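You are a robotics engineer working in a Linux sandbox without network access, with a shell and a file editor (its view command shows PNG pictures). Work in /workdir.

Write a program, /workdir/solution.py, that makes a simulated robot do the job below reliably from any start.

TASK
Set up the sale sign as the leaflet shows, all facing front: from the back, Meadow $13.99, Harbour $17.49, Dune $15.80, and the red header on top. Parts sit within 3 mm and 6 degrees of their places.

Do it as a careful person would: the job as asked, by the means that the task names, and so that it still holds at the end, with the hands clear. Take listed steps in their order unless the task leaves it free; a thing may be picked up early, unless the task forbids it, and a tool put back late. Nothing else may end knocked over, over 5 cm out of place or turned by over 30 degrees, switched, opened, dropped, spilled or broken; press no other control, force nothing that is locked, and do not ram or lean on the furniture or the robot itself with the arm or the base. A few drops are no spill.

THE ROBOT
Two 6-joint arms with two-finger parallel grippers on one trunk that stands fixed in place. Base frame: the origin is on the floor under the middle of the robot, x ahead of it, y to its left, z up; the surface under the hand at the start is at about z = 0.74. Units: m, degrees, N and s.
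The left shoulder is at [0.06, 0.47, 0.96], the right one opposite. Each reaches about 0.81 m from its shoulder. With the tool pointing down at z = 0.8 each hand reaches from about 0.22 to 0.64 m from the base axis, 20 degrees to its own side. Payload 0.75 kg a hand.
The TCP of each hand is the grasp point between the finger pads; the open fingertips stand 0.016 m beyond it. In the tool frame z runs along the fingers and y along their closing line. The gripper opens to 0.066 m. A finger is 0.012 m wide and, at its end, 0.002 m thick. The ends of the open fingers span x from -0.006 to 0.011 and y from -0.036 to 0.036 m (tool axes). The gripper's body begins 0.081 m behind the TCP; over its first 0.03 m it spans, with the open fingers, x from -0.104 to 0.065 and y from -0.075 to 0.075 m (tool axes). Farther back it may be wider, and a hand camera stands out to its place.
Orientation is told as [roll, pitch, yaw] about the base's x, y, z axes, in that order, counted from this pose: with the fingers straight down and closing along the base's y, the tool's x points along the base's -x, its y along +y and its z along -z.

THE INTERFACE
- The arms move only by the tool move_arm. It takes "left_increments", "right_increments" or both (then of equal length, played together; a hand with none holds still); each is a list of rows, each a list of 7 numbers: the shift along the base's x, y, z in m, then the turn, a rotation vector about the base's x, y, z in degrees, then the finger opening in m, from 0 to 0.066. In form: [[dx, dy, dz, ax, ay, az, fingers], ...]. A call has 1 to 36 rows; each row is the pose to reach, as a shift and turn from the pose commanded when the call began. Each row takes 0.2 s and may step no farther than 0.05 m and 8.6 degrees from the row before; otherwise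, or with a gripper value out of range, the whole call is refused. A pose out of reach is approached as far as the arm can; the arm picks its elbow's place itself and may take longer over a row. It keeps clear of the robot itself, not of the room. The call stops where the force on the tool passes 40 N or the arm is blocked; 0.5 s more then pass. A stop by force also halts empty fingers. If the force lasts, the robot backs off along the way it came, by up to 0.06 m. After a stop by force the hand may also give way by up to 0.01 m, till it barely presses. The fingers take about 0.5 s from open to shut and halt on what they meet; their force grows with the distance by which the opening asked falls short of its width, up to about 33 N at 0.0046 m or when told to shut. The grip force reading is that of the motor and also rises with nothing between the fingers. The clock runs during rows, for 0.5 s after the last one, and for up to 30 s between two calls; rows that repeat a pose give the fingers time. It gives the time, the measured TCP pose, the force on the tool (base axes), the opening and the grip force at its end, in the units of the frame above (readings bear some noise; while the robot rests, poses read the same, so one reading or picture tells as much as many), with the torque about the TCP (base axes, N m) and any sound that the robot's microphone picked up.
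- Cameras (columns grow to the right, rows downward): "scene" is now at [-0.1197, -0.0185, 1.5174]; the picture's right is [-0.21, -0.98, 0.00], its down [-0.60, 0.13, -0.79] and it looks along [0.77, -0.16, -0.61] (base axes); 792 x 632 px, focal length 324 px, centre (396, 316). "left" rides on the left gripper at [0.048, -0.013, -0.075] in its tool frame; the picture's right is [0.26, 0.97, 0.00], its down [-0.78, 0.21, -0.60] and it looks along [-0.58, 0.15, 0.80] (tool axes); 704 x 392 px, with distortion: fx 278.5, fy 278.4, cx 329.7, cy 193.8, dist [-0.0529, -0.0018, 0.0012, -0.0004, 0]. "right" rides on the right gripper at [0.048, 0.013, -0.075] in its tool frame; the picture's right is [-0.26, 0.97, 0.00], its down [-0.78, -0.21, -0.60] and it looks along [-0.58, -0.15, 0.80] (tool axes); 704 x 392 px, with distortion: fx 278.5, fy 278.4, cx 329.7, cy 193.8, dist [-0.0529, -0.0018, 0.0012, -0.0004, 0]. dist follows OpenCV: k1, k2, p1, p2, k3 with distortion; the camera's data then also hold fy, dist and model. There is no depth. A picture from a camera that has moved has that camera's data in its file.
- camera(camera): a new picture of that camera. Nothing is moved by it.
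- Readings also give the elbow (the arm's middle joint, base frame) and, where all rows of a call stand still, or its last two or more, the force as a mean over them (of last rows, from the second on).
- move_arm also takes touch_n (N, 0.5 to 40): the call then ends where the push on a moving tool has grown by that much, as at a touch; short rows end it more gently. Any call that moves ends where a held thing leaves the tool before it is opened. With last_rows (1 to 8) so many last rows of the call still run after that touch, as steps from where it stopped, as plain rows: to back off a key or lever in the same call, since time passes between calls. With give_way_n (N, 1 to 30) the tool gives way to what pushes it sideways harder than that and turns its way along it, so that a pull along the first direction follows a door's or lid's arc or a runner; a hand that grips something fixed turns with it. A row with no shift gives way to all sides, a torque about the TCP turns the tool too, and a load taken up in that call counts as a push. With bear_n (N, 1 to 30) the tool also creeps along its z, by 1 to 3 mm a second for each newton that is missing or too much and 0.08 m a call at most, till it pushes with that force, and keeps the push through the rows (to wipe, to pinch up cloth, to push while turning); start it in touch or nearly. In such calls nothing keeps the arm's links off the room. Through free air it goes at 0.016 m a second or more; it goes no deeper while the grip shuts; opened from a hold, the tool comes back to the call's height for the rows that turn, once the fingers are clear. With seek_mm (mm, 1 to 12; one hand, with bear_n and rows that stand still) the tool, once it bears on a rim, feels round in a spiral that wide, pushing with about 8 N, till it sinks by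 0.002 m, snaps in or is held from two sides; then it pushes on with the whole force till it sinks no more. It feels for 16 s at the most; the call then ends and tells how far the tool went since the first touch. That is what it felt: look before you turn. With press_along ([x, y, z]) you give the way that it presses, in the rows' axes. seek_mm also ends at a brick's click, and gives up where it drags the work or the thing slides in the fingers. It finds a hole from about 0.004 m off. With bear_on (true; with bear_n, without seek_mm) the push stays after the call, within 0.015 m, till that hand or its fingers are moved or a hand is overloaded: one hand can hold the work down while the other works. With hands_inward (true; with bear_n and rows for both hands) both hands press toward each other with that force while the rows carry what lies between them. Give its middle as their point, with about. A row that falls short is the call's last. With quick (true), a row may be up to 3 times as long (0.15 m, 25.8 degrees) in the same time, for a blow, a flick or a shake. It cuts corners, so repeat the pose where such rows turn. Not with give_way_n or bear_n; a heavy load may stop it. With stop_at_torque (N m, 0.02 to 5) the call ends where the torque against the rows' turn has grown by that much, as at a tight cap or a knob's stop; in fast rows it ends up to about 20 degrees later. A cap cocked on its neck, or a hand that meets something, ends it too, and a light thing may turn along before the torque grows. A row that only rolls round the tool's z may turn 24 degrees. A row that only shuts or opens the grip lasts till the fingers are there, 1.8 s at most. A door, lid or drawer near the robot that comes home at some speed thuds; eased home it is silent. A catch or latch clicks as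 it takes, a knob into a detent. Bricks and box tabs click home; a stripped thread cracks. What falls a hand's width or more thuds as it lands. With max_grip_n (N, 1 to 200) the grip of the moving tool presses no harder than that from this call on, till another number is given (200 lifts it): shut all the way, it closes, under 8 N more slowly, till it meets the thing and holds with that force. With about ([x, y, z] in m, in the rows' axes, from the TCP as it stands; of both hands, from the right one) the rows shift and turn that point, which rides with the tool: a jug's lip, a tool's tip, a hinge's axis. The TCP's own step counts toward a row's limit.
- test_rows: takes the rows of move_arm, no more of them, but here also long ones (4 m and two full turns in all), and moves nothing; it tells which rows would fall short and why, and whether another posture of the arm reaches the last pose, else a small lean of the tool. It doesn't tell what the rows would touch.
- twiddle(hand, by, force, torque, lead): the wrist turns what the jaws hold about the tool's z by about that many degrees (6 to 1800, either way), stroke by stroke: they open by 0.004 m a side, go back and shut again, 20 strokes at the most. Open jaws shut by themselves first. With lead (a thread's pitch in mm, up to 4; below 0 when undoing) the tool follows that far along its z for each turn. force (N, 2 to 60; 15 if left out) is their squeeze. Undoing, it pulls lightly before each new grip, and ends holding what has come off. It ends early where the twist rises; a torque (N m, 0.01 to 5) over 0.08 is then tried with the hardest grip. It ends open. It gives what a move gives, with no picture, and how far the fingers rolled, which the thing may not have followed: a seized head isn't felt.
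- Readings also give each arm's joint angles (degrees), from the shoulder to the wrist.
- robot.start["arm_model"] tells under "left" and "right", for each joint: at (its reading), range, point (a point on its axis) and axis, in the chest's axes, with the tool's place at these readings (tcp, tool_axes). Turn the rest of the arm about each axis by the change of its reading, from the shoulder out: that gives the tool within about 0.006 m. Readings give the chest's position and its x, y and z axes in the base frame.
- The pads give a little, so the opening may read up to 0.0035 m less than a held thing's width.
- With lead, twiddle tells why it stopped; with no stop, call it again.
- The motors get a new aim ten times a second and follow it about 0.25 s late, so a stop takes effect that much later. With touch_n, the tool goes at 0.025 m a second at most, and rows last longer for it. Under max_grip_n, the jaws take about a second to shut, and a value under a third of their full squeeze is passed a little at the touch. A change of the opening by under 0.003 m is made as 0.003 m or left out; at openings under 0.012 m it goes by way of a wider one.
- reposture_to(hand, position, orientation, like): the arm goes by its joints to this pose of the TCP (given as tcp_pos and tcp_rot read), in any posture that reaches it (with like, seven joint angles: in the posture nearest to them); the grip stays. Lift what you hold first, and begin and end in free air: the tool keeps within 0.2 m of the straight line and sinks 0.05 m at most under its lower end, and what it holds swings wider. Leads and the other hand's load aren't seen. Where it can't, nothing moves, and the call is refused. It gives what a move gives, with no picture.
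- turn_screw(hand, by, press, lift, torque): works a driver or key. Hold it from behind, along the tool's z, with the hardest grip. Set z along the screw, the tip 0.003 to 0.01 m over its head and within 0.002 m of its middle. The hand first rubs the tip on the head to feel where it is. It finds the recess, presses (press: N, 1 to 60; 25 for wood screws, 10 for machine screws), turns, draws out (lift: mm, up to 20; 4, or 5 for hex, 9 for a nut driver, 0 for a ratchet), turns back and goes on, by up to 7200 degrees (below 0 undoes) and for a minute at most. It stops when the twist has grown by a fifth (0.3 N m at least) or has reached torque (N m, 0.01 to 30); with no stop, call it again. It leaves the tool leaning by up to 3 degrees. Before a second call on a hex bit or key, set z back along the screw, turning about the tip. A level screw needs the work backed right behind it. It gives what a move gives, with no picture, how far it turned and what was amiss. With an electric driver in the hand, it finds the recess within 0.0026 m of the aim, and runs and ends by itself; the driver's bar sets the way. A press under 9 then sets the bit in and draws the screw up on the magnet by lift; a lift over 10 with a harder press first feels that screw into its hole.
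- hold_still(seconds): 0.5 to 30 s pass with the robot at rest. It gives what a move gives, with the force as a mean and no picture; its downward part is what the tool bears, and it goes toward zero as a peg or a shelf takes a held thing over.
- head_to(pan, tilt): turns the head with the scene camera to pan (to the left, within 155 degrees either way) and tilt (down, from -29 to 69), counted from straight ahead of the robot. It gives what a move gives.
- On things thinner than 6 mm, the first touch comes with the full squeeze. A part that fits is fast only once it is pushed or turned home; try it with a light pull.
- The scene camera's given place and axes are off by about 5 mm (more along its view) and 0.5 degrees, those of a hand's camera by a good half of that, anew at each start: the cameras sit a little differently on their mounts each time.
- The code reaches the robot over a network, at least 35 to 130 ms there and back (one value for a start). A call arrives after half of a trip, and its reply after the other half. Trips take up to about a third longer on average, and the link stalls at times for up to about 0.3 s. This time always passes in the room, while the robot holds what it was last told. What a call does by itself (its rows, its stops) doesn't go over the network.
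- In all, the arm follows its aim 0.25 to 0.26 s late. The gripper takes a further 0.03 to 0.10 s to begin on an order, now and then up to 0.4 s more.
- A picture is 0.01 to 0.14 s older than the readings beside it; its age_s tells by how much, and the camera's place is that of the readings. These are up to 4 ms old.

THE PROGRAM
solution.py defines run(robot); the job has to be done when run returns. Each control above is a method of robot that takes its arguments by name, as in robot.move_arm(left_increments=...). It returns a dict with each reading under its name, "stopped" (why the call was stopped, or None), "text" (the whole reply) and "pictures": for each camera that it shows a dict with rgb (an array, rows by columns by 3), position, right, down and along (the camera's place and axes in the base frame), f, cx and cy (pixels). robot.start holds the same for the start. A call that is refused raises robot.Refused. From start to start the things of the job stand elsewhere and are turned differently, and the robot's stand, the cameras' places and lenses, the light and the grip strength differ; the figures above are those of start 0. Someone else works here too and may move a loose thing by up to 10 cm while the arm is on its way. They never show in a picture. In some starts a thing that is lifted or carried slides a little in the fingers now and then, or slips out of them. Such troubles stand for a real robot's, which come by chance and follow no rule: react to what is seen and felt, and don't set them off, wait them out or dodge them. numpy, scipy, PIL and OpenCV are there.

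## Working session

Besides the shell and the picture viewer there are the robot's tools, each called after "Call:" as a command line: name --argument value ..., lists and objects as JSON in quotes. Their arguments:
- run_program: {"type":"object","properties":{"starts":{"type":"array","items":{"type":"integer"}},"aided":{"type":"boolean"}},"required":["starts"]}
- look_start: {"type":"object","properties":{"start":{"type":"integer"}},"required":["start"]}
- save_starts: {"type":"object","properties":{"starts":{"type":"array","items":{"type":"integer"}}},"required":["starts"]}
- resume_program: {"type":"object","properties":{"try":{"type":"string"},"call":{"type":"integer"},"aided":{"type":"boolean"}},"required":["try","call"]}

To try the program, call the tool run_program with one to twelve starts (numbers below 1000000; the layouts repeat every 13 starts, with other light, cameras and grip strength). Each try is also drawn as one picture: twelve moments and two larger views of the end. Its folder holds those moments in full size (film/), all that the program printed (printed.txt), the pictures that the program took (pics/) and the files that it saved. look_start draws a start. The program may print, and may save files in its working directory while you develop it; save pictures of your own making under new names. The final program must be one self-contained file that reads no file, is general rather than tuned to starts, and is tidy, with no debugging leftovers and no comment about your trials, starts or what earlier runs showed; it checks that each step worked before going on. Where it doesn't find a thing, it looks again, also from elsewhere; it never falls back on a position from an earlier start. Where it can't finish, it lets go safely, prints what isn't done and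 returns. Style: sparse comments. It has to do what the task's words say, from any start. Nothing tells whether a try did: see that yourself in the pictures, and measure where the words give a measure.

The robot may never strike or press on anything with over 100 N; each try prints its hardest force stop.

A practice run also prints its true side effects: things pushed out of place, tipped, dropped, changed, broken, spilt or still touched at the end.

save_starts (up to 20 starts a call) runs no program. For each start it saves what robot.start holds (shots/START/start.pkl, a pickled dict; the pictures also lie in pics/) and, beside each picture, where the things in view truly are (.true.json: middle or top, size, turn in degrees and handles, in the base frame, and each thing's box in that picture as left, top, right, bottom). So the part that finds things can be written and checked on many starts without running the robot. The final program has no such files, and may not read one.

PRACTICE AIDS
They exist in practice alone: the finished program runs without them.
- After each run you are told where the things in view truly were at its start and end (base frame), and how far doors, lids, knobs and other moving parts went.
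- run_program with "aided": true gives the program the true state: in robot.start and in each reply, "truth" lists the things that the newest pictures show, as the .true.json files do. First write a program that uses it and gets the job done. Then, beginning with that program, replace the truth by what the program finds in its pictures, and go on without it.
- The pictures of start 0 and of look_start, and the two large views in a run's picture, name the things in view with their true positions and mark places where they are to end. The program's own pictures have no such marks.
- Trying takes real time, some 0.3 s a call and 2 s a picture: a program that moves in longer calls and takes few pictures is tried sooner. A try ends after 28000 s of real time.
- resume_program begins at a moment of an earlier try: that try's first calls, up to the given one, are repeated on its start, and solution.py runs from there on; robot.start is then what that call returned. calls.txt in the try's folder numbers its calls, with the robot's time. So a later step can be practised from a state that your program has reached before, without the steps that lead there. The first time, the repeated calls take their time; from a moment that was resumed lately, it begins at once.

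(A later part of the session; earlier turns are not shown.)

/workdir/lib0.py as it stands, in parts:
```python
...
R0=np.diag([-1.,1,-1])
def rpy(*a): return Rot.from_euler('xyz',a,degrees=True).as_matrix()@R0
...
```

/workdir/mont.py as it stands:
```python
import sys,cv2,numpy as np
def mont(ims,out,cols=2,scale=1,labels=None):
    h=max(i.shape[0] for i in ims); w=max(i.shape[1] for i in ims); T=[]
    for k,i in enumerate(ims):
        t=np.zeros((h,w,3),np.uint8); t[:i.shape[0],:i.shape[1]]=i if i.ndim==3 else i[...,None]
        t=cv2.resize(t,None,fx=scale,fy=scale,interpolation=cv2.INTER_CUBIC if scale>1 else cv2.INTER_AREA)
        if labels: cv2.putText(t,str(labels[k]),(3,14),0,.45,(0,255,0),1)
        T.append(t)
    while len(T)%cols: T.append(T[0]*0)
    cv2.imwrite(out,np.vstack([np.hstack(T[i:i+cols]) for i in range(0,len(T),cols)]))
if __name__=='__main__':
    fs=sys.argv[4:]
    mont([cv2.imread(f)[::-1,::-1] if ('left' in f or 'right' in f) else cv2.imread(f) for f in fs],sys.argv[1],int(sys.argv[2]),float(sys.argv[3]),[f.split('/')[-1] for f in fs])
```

View /workdir/v/a.png

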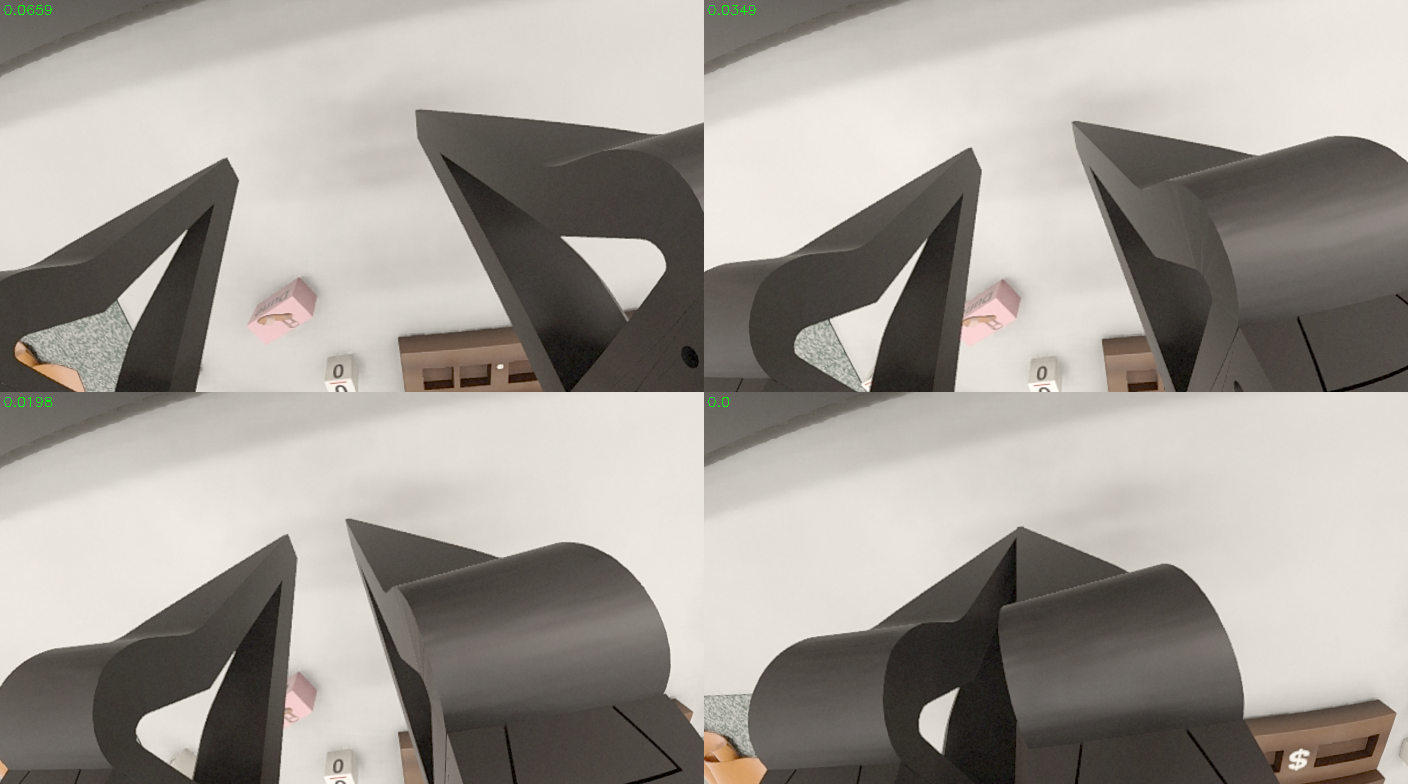

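View /workdir/v/b.png

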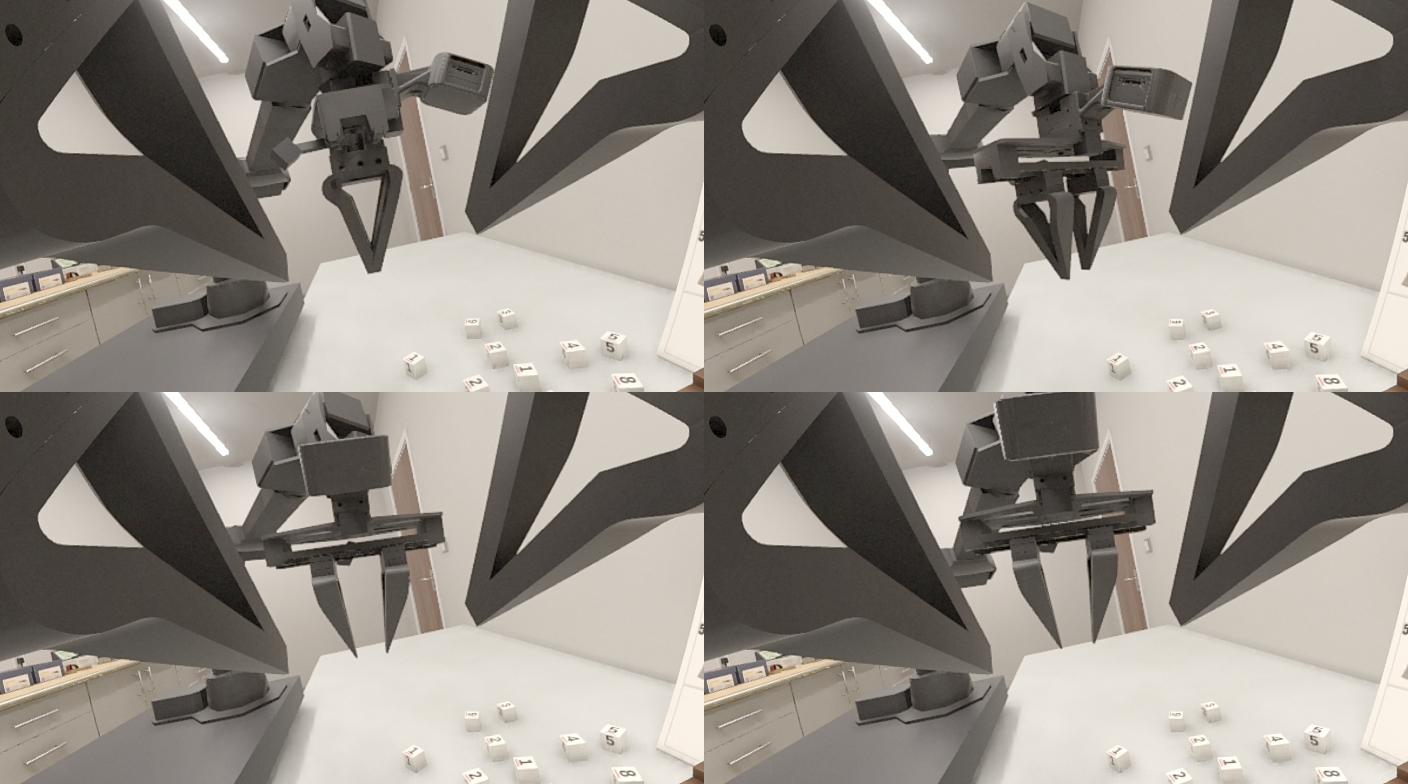

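```bash
cd /workdir; cat > vis0.py <<'E'
import numpy as np, cv2, pickle
from scipy.spatial.transform import Rotation as Rot
from scipy.optimize import least_squares
def T(R=np.eye(3),p=(0,0,0)):
    M=np.eye(4); M[:3,:3]=R; M[:3,3]=p; return M
def tw(x): return T(Rot.from_rotvec(x[3:]).as_matrix(),x[:3])
def ap(M,P): return np.asarray(P)@M[:3,:3].T+M[:3,3]
inv=np.linalg.inv
def campose(p):
    R=np.array([p['right'],p['down'],p['along']]).T; U,_,V=np.linalg.svd(R); return T(U@V,p['position'])
def proj(p,P):
    z=np.maximum(P[...,2],1e-3); x,y=P[...,0]/z,P[...,1]/z
    if 'dist' in p:
        k1,k2,p1,p2,_=p['dist']; r=np.minimum(x*x+y*y,4); k=1+k1*r+k2*r*r
        x,y=x*k+2*p1*x*y+p2*(r+2*x*x),y*k+p1*(r+2*y*y)+2*p2*x*y
    return np.stack([x*p['f']+p['cx'],y*p.get('fy',p['f'])+p['cy']],-1)
def look(img,uv):
    s=uv.shape[:-1]; m=uv.reshape(s[0],-1,2).astype('f4')
    return cv2.remap(img,m,None,cv2.INTER_LINEAR,borderMode=cv2.BORDER_REPLICATE).reshape(s+img.shape[2:])
def peaks(img,uv,t,r,pol=None,along=2):
    n=np.stack([-t[:,1],t[:,0]],1); s=np.arange(-r-1,r+1.01,.5)
    g=look(img,uv[:,None,None]+n[:,None,None]*s[None,:,None,None]+t[:,None,None]*np.arange(-along,along+1)[None,None,:,None]).mean(2)
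    g=g[:,2:]-g[:,:-2]; s=s[1:-1]
    g=np.abs(g) if pol is None else g*pol[:,None]
    pk=(g[:,1:-1]>=g[:,2:])&(g[:,1:-1]>g[:,:-2])
    k=np.argmax(g[:,1:-1]*pk*np.exp(-(s[1:-1]/r)**2),1)+1; i=np.arange(len(k))
    a,b,c=g[i,k-1],g[i,k],g[i,k+1]
    return s[k]+.25*(a-c)/np.minimum(a-2*b+c,-1e-6),b*pk[i,k-1],n
E
cat > signfit.py <<'E'
from vis0 import *
from mont import mont
import sys
names='a D h1 h2 h3 h4 Dr c sx sy yb lb y1 y2 y3 y4 d xs ws ls xd yd xS yS'.split()
G0=dict(a=.122,D=.062,h1=.016,h2=.034,h3=.052,h4=.07,Dr=.024,c=.031,sx=.0142,sy=.0142,yb=.083,lb=.029,y1=.011,y2=-.02,y3=-.062,y4=-.093,d=.008,xs=.198,ws=.004,ls=.101,xd=.023,yd=-.041,xS=.031,yS=.04)
def segs(g):
    S=[]; a,D=g['a'],g['D']; H=[0,g['h1'],g['h2'],g['h3'],g['h4']]; X=[0,D,2*D,3*D,3*D+g['Dr']]
    def rect(x0,x1,y0,y1,z): c=[(x0,y0,z),(x1,y0,z),(x1,y1,z),(x0,y1,z)]; S.extend((c[i],c[(i+1)%4]) for i in range(4))
    for i in range(4):
        rect(X[i],X[i+1],-a,a,H[i+1])
        for s in (-1,1): S.append(((X[i],s*a,H[i]),(X[i],s*a,H[i+1])))
    S.append(((0,-a,0),(0,a,0)))
    for s in (-1,1): S.append(((0,s*a,0),(X[4],s*a,0)))
    for i in range(3):
        for y,l in [(g['yb'],g['lb'])]+[(g[f'y{k}'],g['sy']) for k in (1,2,3,4)]:
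            x=X[i]+g['c']; rect(x-g['sx'],x+g['sx'],y-l,y+l,H[i+1]); S.append(((x+g['sx'],y-l,H[i+1]-g['d']),(x+g['sx'],y+l,H[i+1]-g['d'])))
    rect(g['xs']-g['ws'],g['xs']+g['ws'],-g['ls'],g['ls'],H[4])
    return np.array(S)
def pts(g):
    D=g['D']; H=[g['h1'],g['h2'],g['h3']]; o={}
    for i in range(3):
        o[f'dot{i}']=(i*D+g['xd'],g['yd'],H[i]); o[f'S{i}']=(i*D+g['xS'],g['yS'],H[i]); o[f'R{i}']=(i*D,-g['a'],H[i]); o[f'L{i}']=(i*D,g['a'],H[i]); o[f'r{i}']=(i*D+D,-g['a'],H[i])
    o['R3']=(3*D,-g['a'],g['h4']); o['L3']=(3*D,g['a'],g['h4']); o['r3']=(3*D+g['Dr'],-g['a'],g['h4']); o['Lb']=(0,g['a'],0)
    return o
M={1:dict(dot0=(406,199),dot1=(388,134),dot2=(373,83),S0=(303,205),S1=(297,138),S2=(292,85),R3=(437,46),r3=(433,40),L3=(208,62),R2=(459,86),R1=(477,137)),
   2:dict(S0=(204,321),dot0=(350,310),dot1=(333,205),dot2=(322,128),R0=(498,319),R1=(461,212),R2=(432,135),R3=(411,75),r3=(404,64),L1=(61,277)),
   3:dict(dot0=(324,239),dot1=(309,147),dot2=(295,60),R0=(439,249),L0=(75,320),R1=(423,161),R2=(407,76)),
   4:dict(S2=(197,349),dot2=(352,336),R2=(521,343),R3=(463,242),r3=(448,231),L3=(80,299))}
if __name__=='__main__':
    L=pickle.load(open('log_a.pkl','rb')); free='D h1 h2 h3 h4 Dr xd yd xS yS'.split()
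    S=T(p=(.472,-.104,.74))
    def res(x):
        g=dict(G0,**dict(zip(free,x))); P=pts(g); r=[(x[:len(free)]-[G0[k] for k in free])*100]
        for j,(i,m) in enumerate(M.items()):
            C=campose(L[i]['pic'])@tw(x[len(free)+6*j:][:6])
            r.append((proj(L[i]['pic'],ap(inv(C)@S,[P[k] for k in m]))-([703,391]-np.array(list(m.values())))).ravel())
        return np.concatenate(r)
    o=least_squares(res,[G0[k] for k in free]+[0]*24,loss='soft_l1'); print(np.abs(o.fun).mean(),dict(zip(free,(o.x*1e3).round(1))))
    print((o.x[len(free):].reshape(-1,6)*([1e3]*3+[57.3]*3)).round(1))
    g=dict(G0,**dict(zip(free,o.x))); ims=[]; C={}
    for j,i in enumerate(M):
        p=L[i]['pic']; C[i]=campose(p)@tw(o.x[len(free)+6*j:][:6]); im=cv2.resize((255*(p['rgb'][...,::-1]/255)**.5).astype('u1'),None,fx=2,fy=2,interpolation=cv2.INTER_CUBIC)
        for a,b in segs(g):
            for u in proj(p,ap(inv(C[i])@S,np.linspace(a,b,int(np.linalg.norm(a-b)/.003)+2))): cv2.circle(im,tuple((u*2+.5).round().astype(int)),1,(0,255,0),-1)
        ims.append(im[::-1,::-1])
    mont(ims[1:4:2],'v/a.png',1); pickle.dump((g,C),open('sign0.pkl','wb'))
E
python3 signfit.py
```

```text
0.5480691408643816 {'D': np.float64(64.2), 'h1': np.float64(14.7), 'h2': np.float64(34.0), 'h3': np.float64(52.2), 'h4': np.float64(71.0), 'Dr': np.float64(20.1), 'xd': np.float64(23.5), 'yd': np.float64(-40.3), 'xS': np.float64(32.3), 'yS': np.float64(41.9)}
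[[  2.2 -25.    9.1  -5.9   1.3  -2.6]
 [  4.2 -19.9   5.8  -5.7   0.8  -2.8]
 [  1.1 -33.1  24.4  -3.   -2.5  -2.4]
 [  0.5  -7.9  -2.8  -4.3   3.   -3. ]]
```

View /workdir/v/a.png

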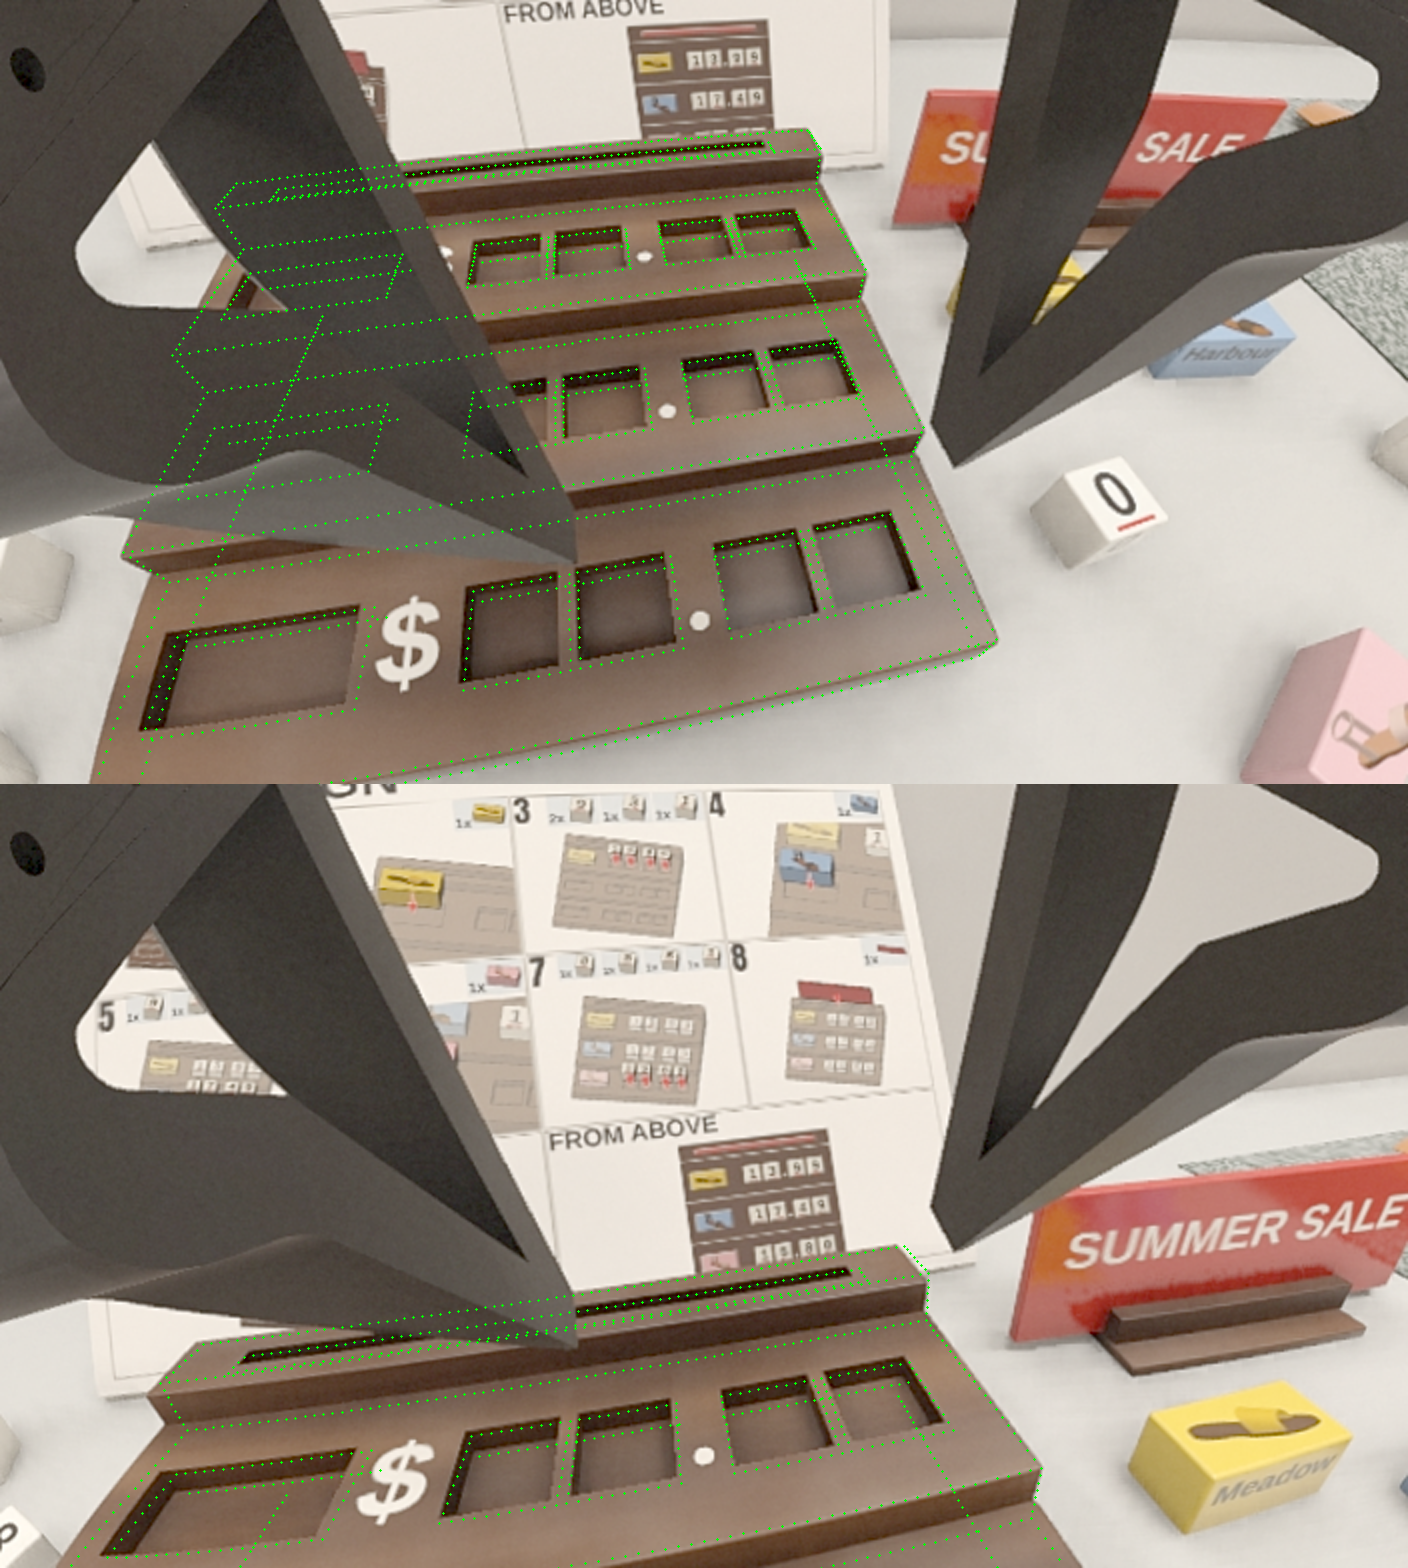

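```bash
cd /workdir; cat > fing.py <<'E'
from vis0 import *
from lib0 import rpy
np.set_printoptions(precision=2,suppress=True,linewidth=200)
L=pickle.load(open('log_b.pkl','rb'))
p=L[0]['pic']; r=L[0]['read']
for l in L[:12:3]:
    r=l['read']; print((inv(T(rpy(*r['right_tcp_rot']),r['right_tcp_pos']))@campose(l['pic']))[:3]*1000)
r=L[0]['read']; X=inv(T(rpy(*r['right_tcp_rot']),r['right_tcp_pos']))@campose(p)
O={'A':[(1,.0659,416,110),(1,.0349,368,122),(1,.0198,345,127),(-1,.0659,229,158),(-1,.0349,269,148),(-1,.0198,289,142),(1,0,316,136)],
'B':[(1,.0659,417,137),(1,.0349,372,146),(-1,.0659,238,180),(-1,.0349,277,171),(-1,.0198,297,166)],
'apex':[(1,.0659,440,153),(1,.0349,387,166),(-1,.0659,214,204),(-1,.0349,259,195),(-1,.0198,281,188)],
'knee':[(1,.0659,548,167),(1,.0349,437,189),(1,.0198,388,196),(-1,.0659,86,267),(-1,.0349,155,249),(-1,.0198,189,240)],
'holeknee':[(1,.0659,560,236),(1,.0349,452,258),(-1,.0659,103,311),(-1,.0349,173,302),(-1,.0198,210,297)],
}
def res(x):
    C=X.copy(); C[1,3]+=x[0]; o=[]
    for j,(k,v) in enumerate(O.items()):
        q=x[1+3*j:4+3*j]
        for s,g,u,w in v: o.append(proj(p,ap(inv(C),[q[0],s*(g/2+q[1]),q[2]]))-[u,w])
    return np.ravel(o)
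o=least_squares(res,[0]+[0,0,0]*len(O)); print(o.x[0]*1e3,np.abs(o.fun).mean()); print(dict(zip(O,(o.x[1:].reshape(-1,3)*1e3).round(1).tolist())))
from mont import mont
g=lambda i:cv2.resize((255*(L[i]['pic']['rgb'][...,::-1]/255)**.55).astype('u1')[::-1,::-1][20:320,220:520],None,fx=2.3,fy=2.3,interpolation=cv2.INTER_CUBIC)
mont([g(7),g(10)],'v/a.png',2)
# tips over all starts
for h in ('left','right'):
  ims=[]
  for s in range(13):
    ims.append(pickle.load(open(f'shots/{s}/start.pkl','rb'))['pictures'][h]['rgb'].mean(2)<60)
  cv2.imwrite(f'v/m_{h}.png',(np.mean(ims,0)*255).astype('u1'))
mont([cv2.imread(f'v/m_{h}.png') for h in ('left','right')],'v/b.png',2)
E
python3 fing.py
```

```text
[[-255.72 -775.61 -577.1    48.57]
 [ 966.75 -205.04 -152.82   12.55]
 [   0.2  -596.99  802.25  -74.64]]
[[-256.08 -775.92 -576.52   48.56]
 [ 966.66 -205.7  -152.52   12.62]
 [  -0.24 -596.36  802.72  -74.6 ]]
[[-256.77 -775.99 -576.12   48.76]
 [ 966.47 -206.03 -153.23   12.33]
 [   0.21 -596.15  802.88  -74.96]]
[[-256.08 -775.62 -576.91   48.41]
 [ 966.66 -205.63 -152.62   13.2 ]
 [  -0.26 -596.76  802.42  -74.96]]
2.061575445337229 0.9491966897466256
{'A': [10.9, 0.1, 12.7], 'B': [2.3, -0.1, 10.9], 'apex': [4.5, 2.4, -5.5], 'knee': [22.1, 6.4, -42.5], 'holeknee': [12.8, 6.6, -47.3]}
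```

View /workdir/v/a.png

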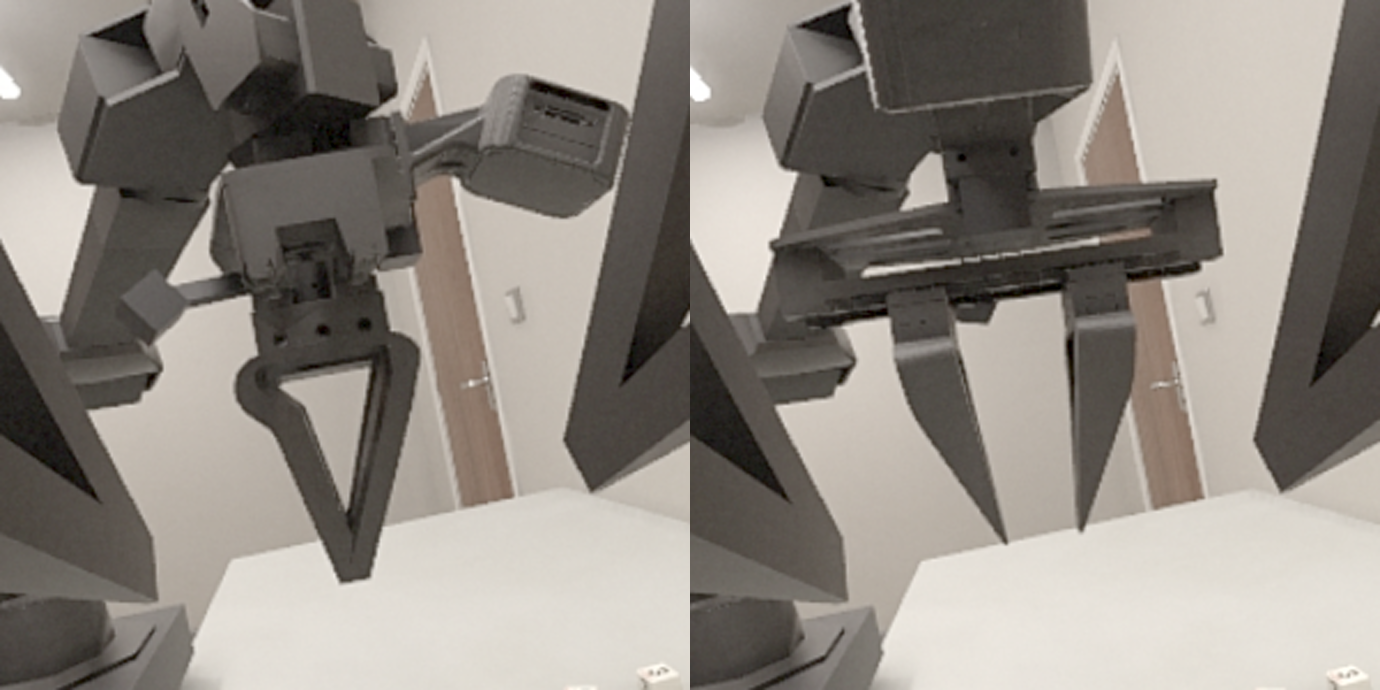

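View /workdir/v/b.png

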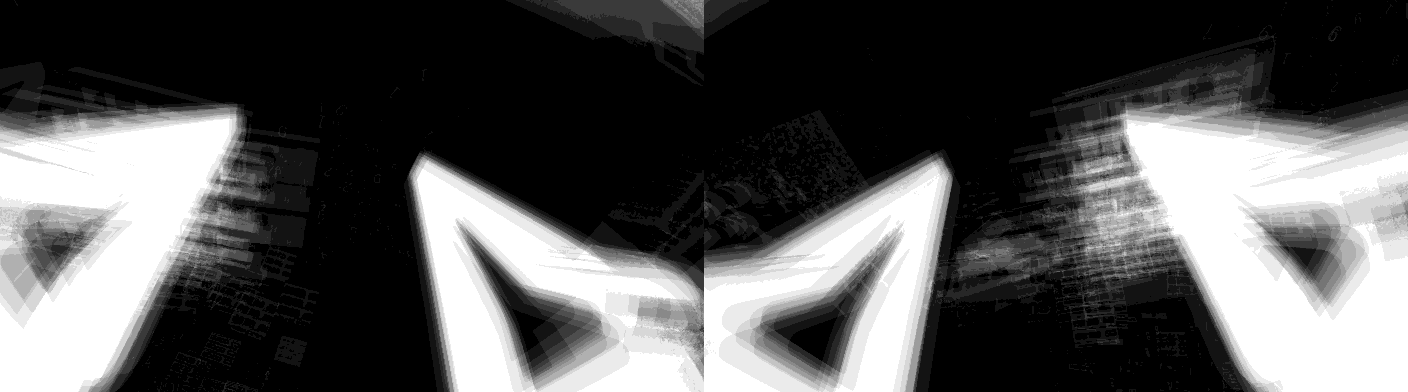

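```bash
cd /workdir; cat > fing2.py <<'E'
from vis0 import *
from lib0 import rpy
from mont import mont
np.set_printoptions(precision=2,suppress=True,linewidth=200)
L=pickle.load(open('log_b.pkl','rb'))
Xs={'left':[],'right':[]}; V=[]
for s in range(13):
    d=pickle.load(open(f'shots/{s}/start.pkl','rb'))
    for h in Xs:
        Xs[h].append(inv(T(rpy(*d[h+'_tcp_rot']),d[h+'_tcp_pos']))@campose(d['pictures'][h])); V.append((h,d['pictures'][h],.0659,len(V)))
for h in Xs: print(h,'\n',np.mean(Xs[h],0)[:3]*1000, np.std(Xs[h],0)[:3,3]*1000)
X={h:T(Rot.from_matrix(np.array(v)[:,:3,:3]).mean().as_matrix(),np.mean(v,0)[:3,3]) for h,v in Xs.items()}
for i in (1,2,3,5): V.append(('right',L[i]['pic'],L[i]['read']['right_finger_gap'],1))
# vertices: A inner, A outer, B, base of -x edge, outer knee
v0=np.array([[10.9,.1,12.7],[10.9,.8,12.7],[2.3,0,10.9],[-12,6.5,-45],[22.1,22,-42.5]])*1e-3
E=[(0,2,.15,.85),(2,3,.04,.6),(1,4,.05,.55)]
def samples(v,g):
    P=[];D=[];pol=[]
    for s in (1,-1):
        w=v*[1,s,1]+[0,s*g/2,0]
        for k,(a,b,t0,t1) in enumerate(E):
            t=np.linspace(t0,t1,6 if k==0 else 14); P.append(w[a]+t[:,None]*(w[b]-w[a])); D.append(np.tile((w[b]-w[a])/np.linalg.norm(w[b]-w[a]),(len(t),1))); pol+=[s*(1 if k<2 else -1)]*len(t)
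    return np.vstack(P),np.vstack(D),np.array(pol,float)
m=np.zeros((26,6)); v=v0.copy()
for r in (14,10,6,4,3,2):
    obs=[]
    for h,p,g,j in V:
        P,D,pol=samples(v,g); C=inv(X[h]@tw(m[j])); u=proj(p,ap(C,P)); t=proj(p,ap(C,P+D*1e-4))-u; t/=np.linalg.norm(t,axis=1)[:,None]
        img=cv2.GaussianBlur(p['rgb'].astype('f4').mean(2),(0,0),.7); o,b,n=peaks(img,u,t,r,pol); obs.append((u+n*o[:,None],n,np.clip(b/15,0,1)))
    def res(x):
        v=x[:15].reshape(5,3); m=x[15:].reshape(-1,6); R=[((v-v0)*[200,200,200]).ravel(),(m/([.003]*3+[.005]*3)).ravel()*.5,[(v[0,1]-v[2,1])*1e4,(v[0,2]-v[1,2])*1e4,(v[0,0]-v[1,0])*1e4,v[0,1]*3e3]]
        for (h,p,g,j),(q,n,w) in zip(V,obs): R.append(((proj(p,ap(inv(X[h]@tw(m[j])),samples(v,g)[0]))-q)*n).sum(1)*w)
        return np.concatenate(R)
    o=least_squares(res,np.r_[v.ravel(),m.ravel()],loss='cauchy',f_scale=r/5,max_nfev=6,x_scale=1e-3); v=o.x[:15].reshape(5,3); m=o.x[15:].reshape(-1,6); print(r,np.median(np.abs(o.fun)))
print(v*1e3); mm=np.array([np.r_[X[V[j][0]][:3,:3]@m[j,:3]*1e3,m[j,3:]*57.3] for j in range(26)]); print(mm[:4],mm.mean(0),mm.std(0))
ims=[]
for h,p,g,j in [V[i] for i in (2,15,27,29)]:
    im=(255*(p['rgb'][...,::-1]/255)**.6).astype('u1').copy()
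    for u in proj(p,ap(inv(X[h]@tw(m[j])),samples(v,g)[0])): cv2.circle(im,tuple(u.round().astype(int)),1,(0,255,0),-1)
    ims.append(im)
mont(ims,'v/a.png',2); pickle.dump((X,m,v),open('fing.pkl','wb'))
E
python3 fing2.py
```

```text
left 
 [[ 256.3  -775.97 -576.35   48.03]
 [ 966.6   205.8   152.77  -12.97]
 [   0.07 -596.25  802.8   -74.53]] [1.53 1.38 0.15]
right 
 [[-255.96 -776.   -576.46   48.24]
 [ 966.69 -205.33 -152.82   12.88]
 [   0.23 -596.37  802.71  -74.77]] [0.3  0.41 0.11]
14 0.9759820660974015
10 0.3661040668363616
6 0.19650124503316954
4 0.12416506542417419
3 0.10493012653513573
2 0.09649366719262116
[[  9.81   0.06  15.53]
 [  9.59   2.59  15.52]
 [  0.02  -0.02  15.45]
 [-21.07   5.82 -42.54]
 [ 21.13  26.31 -41.01]]
[[ 0.21  1.61 -1.49 -0.01  0.01  0.05]
 [-1.44  1.72  3.71  0.05  0.04  0.11]
 [-1.37 -0.52 -1.58 -0.02 -0.   -0.  ]
 [ 0.05 -1.    1.39  0.01 -0.01  0.04]] [ 0.57  0.49 -0.55  0.    0.01  0.  ] [1.9  1.6  2.21 0.02 0.02 0.06]
```

View /workdir/v/a.png

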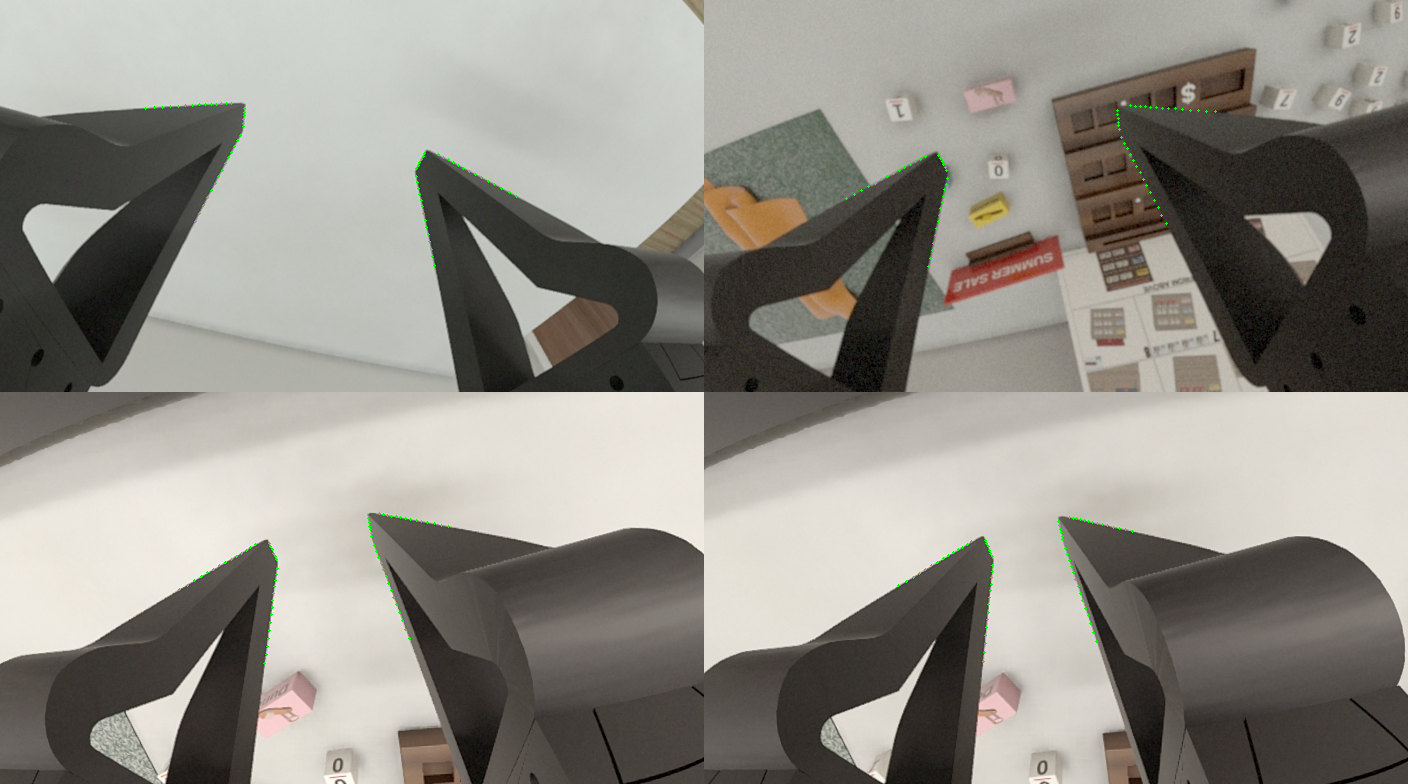

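```bash
cd /workdir; cat > signfit2.py <<'E'
from signfit import *
from lib0 import rpy
np.set_printoptions(precision=2,suppress=True,linewidth=200)
X,mm,_=pickle.load(open('fing.pkl','rb')); MOUNT={'left':X['left']@tw(mm[0]),'right':X['right']@tw(mm[1])}
BLADE=np.array([[10,0,15.5],[10,2.5,15.5],[0,0,15.5],[0,2.5,15.5],[22,6,-42],[22,26,-42],[-21,6,-42],[-21,26,-42]])*1e-3
BASE=np.array([[x,y,z] for x,z in [(22,-42),(-21,-42),(-26,-62),(29,-48),(31,-56),(27,-64),(15,-70)] for y in (6,27)])*1e-3
def fmask(p,M,g):
    m=np.zeros(p['rgb'].shape[:2],'u1')
    for s in (1,-1):
        for V in (BLADE,BASE):
            V=V*[1,s,1]+[0,s*g/2,0]; P=np.vstack([a+(b-a)*np.linspace(0,1,6)[:,None] for a in V for b in V]); P=ap(inv(M),P); P=P[(P[:,2]>.004)&(np.hypot(P[:,0],P[:,1])<2*P[:,2])]
            cv2.fillConvexPoly(m,cv2.convexHull(proj(p,P).round().astype('i4')),1)
    return cv2.dilate(m,np.ones((9,9)))
g,C=pickle.load(open('sign0.pkl','rb')); L=pickle.load(open('log_a.pkl','rb')); LB=pickle.load(open('log_b.pkl','rb'))
g.update(c=.0325,yb=.0855,lb=.0295,y1=.012,y2=-.0197,y3=-.0615,y4=-.0935,sx=.0143,sy=.0143,xs=.2027,ls=.099,d=.007)
S=T(p=(.472,-.104,.74))
V=[(L[i]['pic'],.0659,inv(C[i])@S) for i in C]
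def sam(g,n=None):
    s=segs(g); n=n or [max(2,int(np.linalg.norm(a-b)/.003)) for a,b in s]
    P=np.vstack([a+(b-a)*((np.arange(k)+1)/(k+1))[:,None] for (a,b),k in zip(s,n)]); D=np.vstack([np.tile((b-a)/np.linalg.norm(b-a),(k,1)) for (a,b),k in zip(s,n)])
    return P,D,n
def height(g,P):
    i=np.clip((P[...,0]//g['D']).astype(int),0,3); z=np.array([g['h1'],g['h2'],g['h3'],g['h4']])[i]
    for y,l in [(g['yb'],g['lb'])]+[(g[f'y{k}'],g['sy']) for k in (1,2,3,4)]:
        z=z-g['d']*((i<3)&(abs(P[...,0]-i*g['D']-g['c'])<g['sx'])&(abs(P[...,1]-y)<l))
    return np.where((P[...,0]>0)&(P[...,0]<3*g['D']+g['Dr'])&(abs(P[...,1])<g['a']),z,0)
def visible(g,P,eye):
    d=eye-P; d/=np.linalg.norm(d,axis=1)[:,None]; Q=P[:,None]+d[:,None]*np.arange(.001,.06,.001)[None,:,None]
    return (Q[...,2]>height(g,Q)-1e-4).all(1)
if __name__=='__main__':
  free='D h1 h2 h3 h4 Dr c sx sy yb lb y1 y2 y3 y4 d xs ws ls'.split(); nf=len(free); n=sam(g)[2]; g0=dict(g)
  for r in (5,4,3,2,2,2):
    obs=[]; P,D,_=sam(g,n)
    for p,gap,K in V:
        u=proj(p,ap(K,P)); t=proj(p,ap(K,P+D*1e-4))-u; t/=np.linalg.norm(t,axis=1)[:,None]
        ok=visible(g,P,inv(K)[:3,3])&(u>5).all(1)&(u<[698,386]).all(1)&(look(fmask(p,MOUNT['right'],gap),u[:,None])[:,0]==0)
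        img=cv2.GaussianBlur(p['rgb'].astype('f4').mean(2),(0,0),.6); o,b,nn=peaks(img,u,t,r); obs.append((u+nn*o[:,None],nn,np.clip(b/3-.2,0,1)*ok,b))
    def res(x):
        gg=dict(g,**dict(zip(free,x))); P=sam(gg,n)[0]; R=[(x[:nf]-[g0[k] for k in free])*200]
        for j,((p,_,K),(q,nn,w,b)) in enumerate(zip(V,obs)): R.append((((proj(p,ap(tw(x[nf+6*j:][:6])@K,P))-q)*nn).sum(1)*w)[w>0])
        return np.concatenate(R)
    o=least_squares(res,[g[k] for k in free]+[0]*6*len(V),loss='cauchy',f_scale=r/6,max_nfev=8,x_scale=1e-3)
    g.update(zip(free,o.x)); V=[(p,a,tw(o.x[nf+6*j:][:6])@K) for j,(p,a,K) in enumerate(V)]; print(r,np.median(abs(o.fun)))
  print({k:round(float(v)*1e3,2) for k,v in g.items()})
  ims=[]
  for (p,_,K),(q,nn,w,b) in zip(V,obs):
    im=cv2.resize((255*(p['rgb'][...,::-1]/255)**.5).astype('u1'),None,fx=2,fy=2,interpolation=cv2.INTER_CUBIC)
    for u,ww in zip(proj(p,ap(K,sam(g,n)[0])),w):
        if ww>0: cv2.circle(im,tuple((u*2+.5).round().astype(int)),1,(0,255,0) if ww>.9 else (0,0,255),-1)
    ims.append(im[::-1,::-1])
  mont(ims[1:4:2],'v/a.png',1); pickle.dump((g,[v[2] for v in V]),open('sign1.pkl','wb'))
E
python3 signfit2.py
```

```text
5 0.8607383026897767
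4 0.48816166013944357
3 0.20959351649909488
2 0.15166207056490105
2 0.13824021145833784
2 0.13801140899269682
{'a': 122.0, 'D': 64.5, 'h1': 18.56, 'h2': 30.81, 'h3': 42.88, 'h4': 59.69, 'Dr': 17.98, 'c': 32.52, 'sx': 13.3, 'sy': 13.28, 'yb': 82.59, 'lb': 28.04, 'y1': 11.87, 'y2': -19.54, 'y3': -60.72, 'y4': -92.08, 'd': 8.6, 'xs': 197.26, 'ws': 3.24, 'ls': 96.32, 'xd': 23.49, 'yd': -40.33, 'xS': 32.3, 'yS': 41.93}
```

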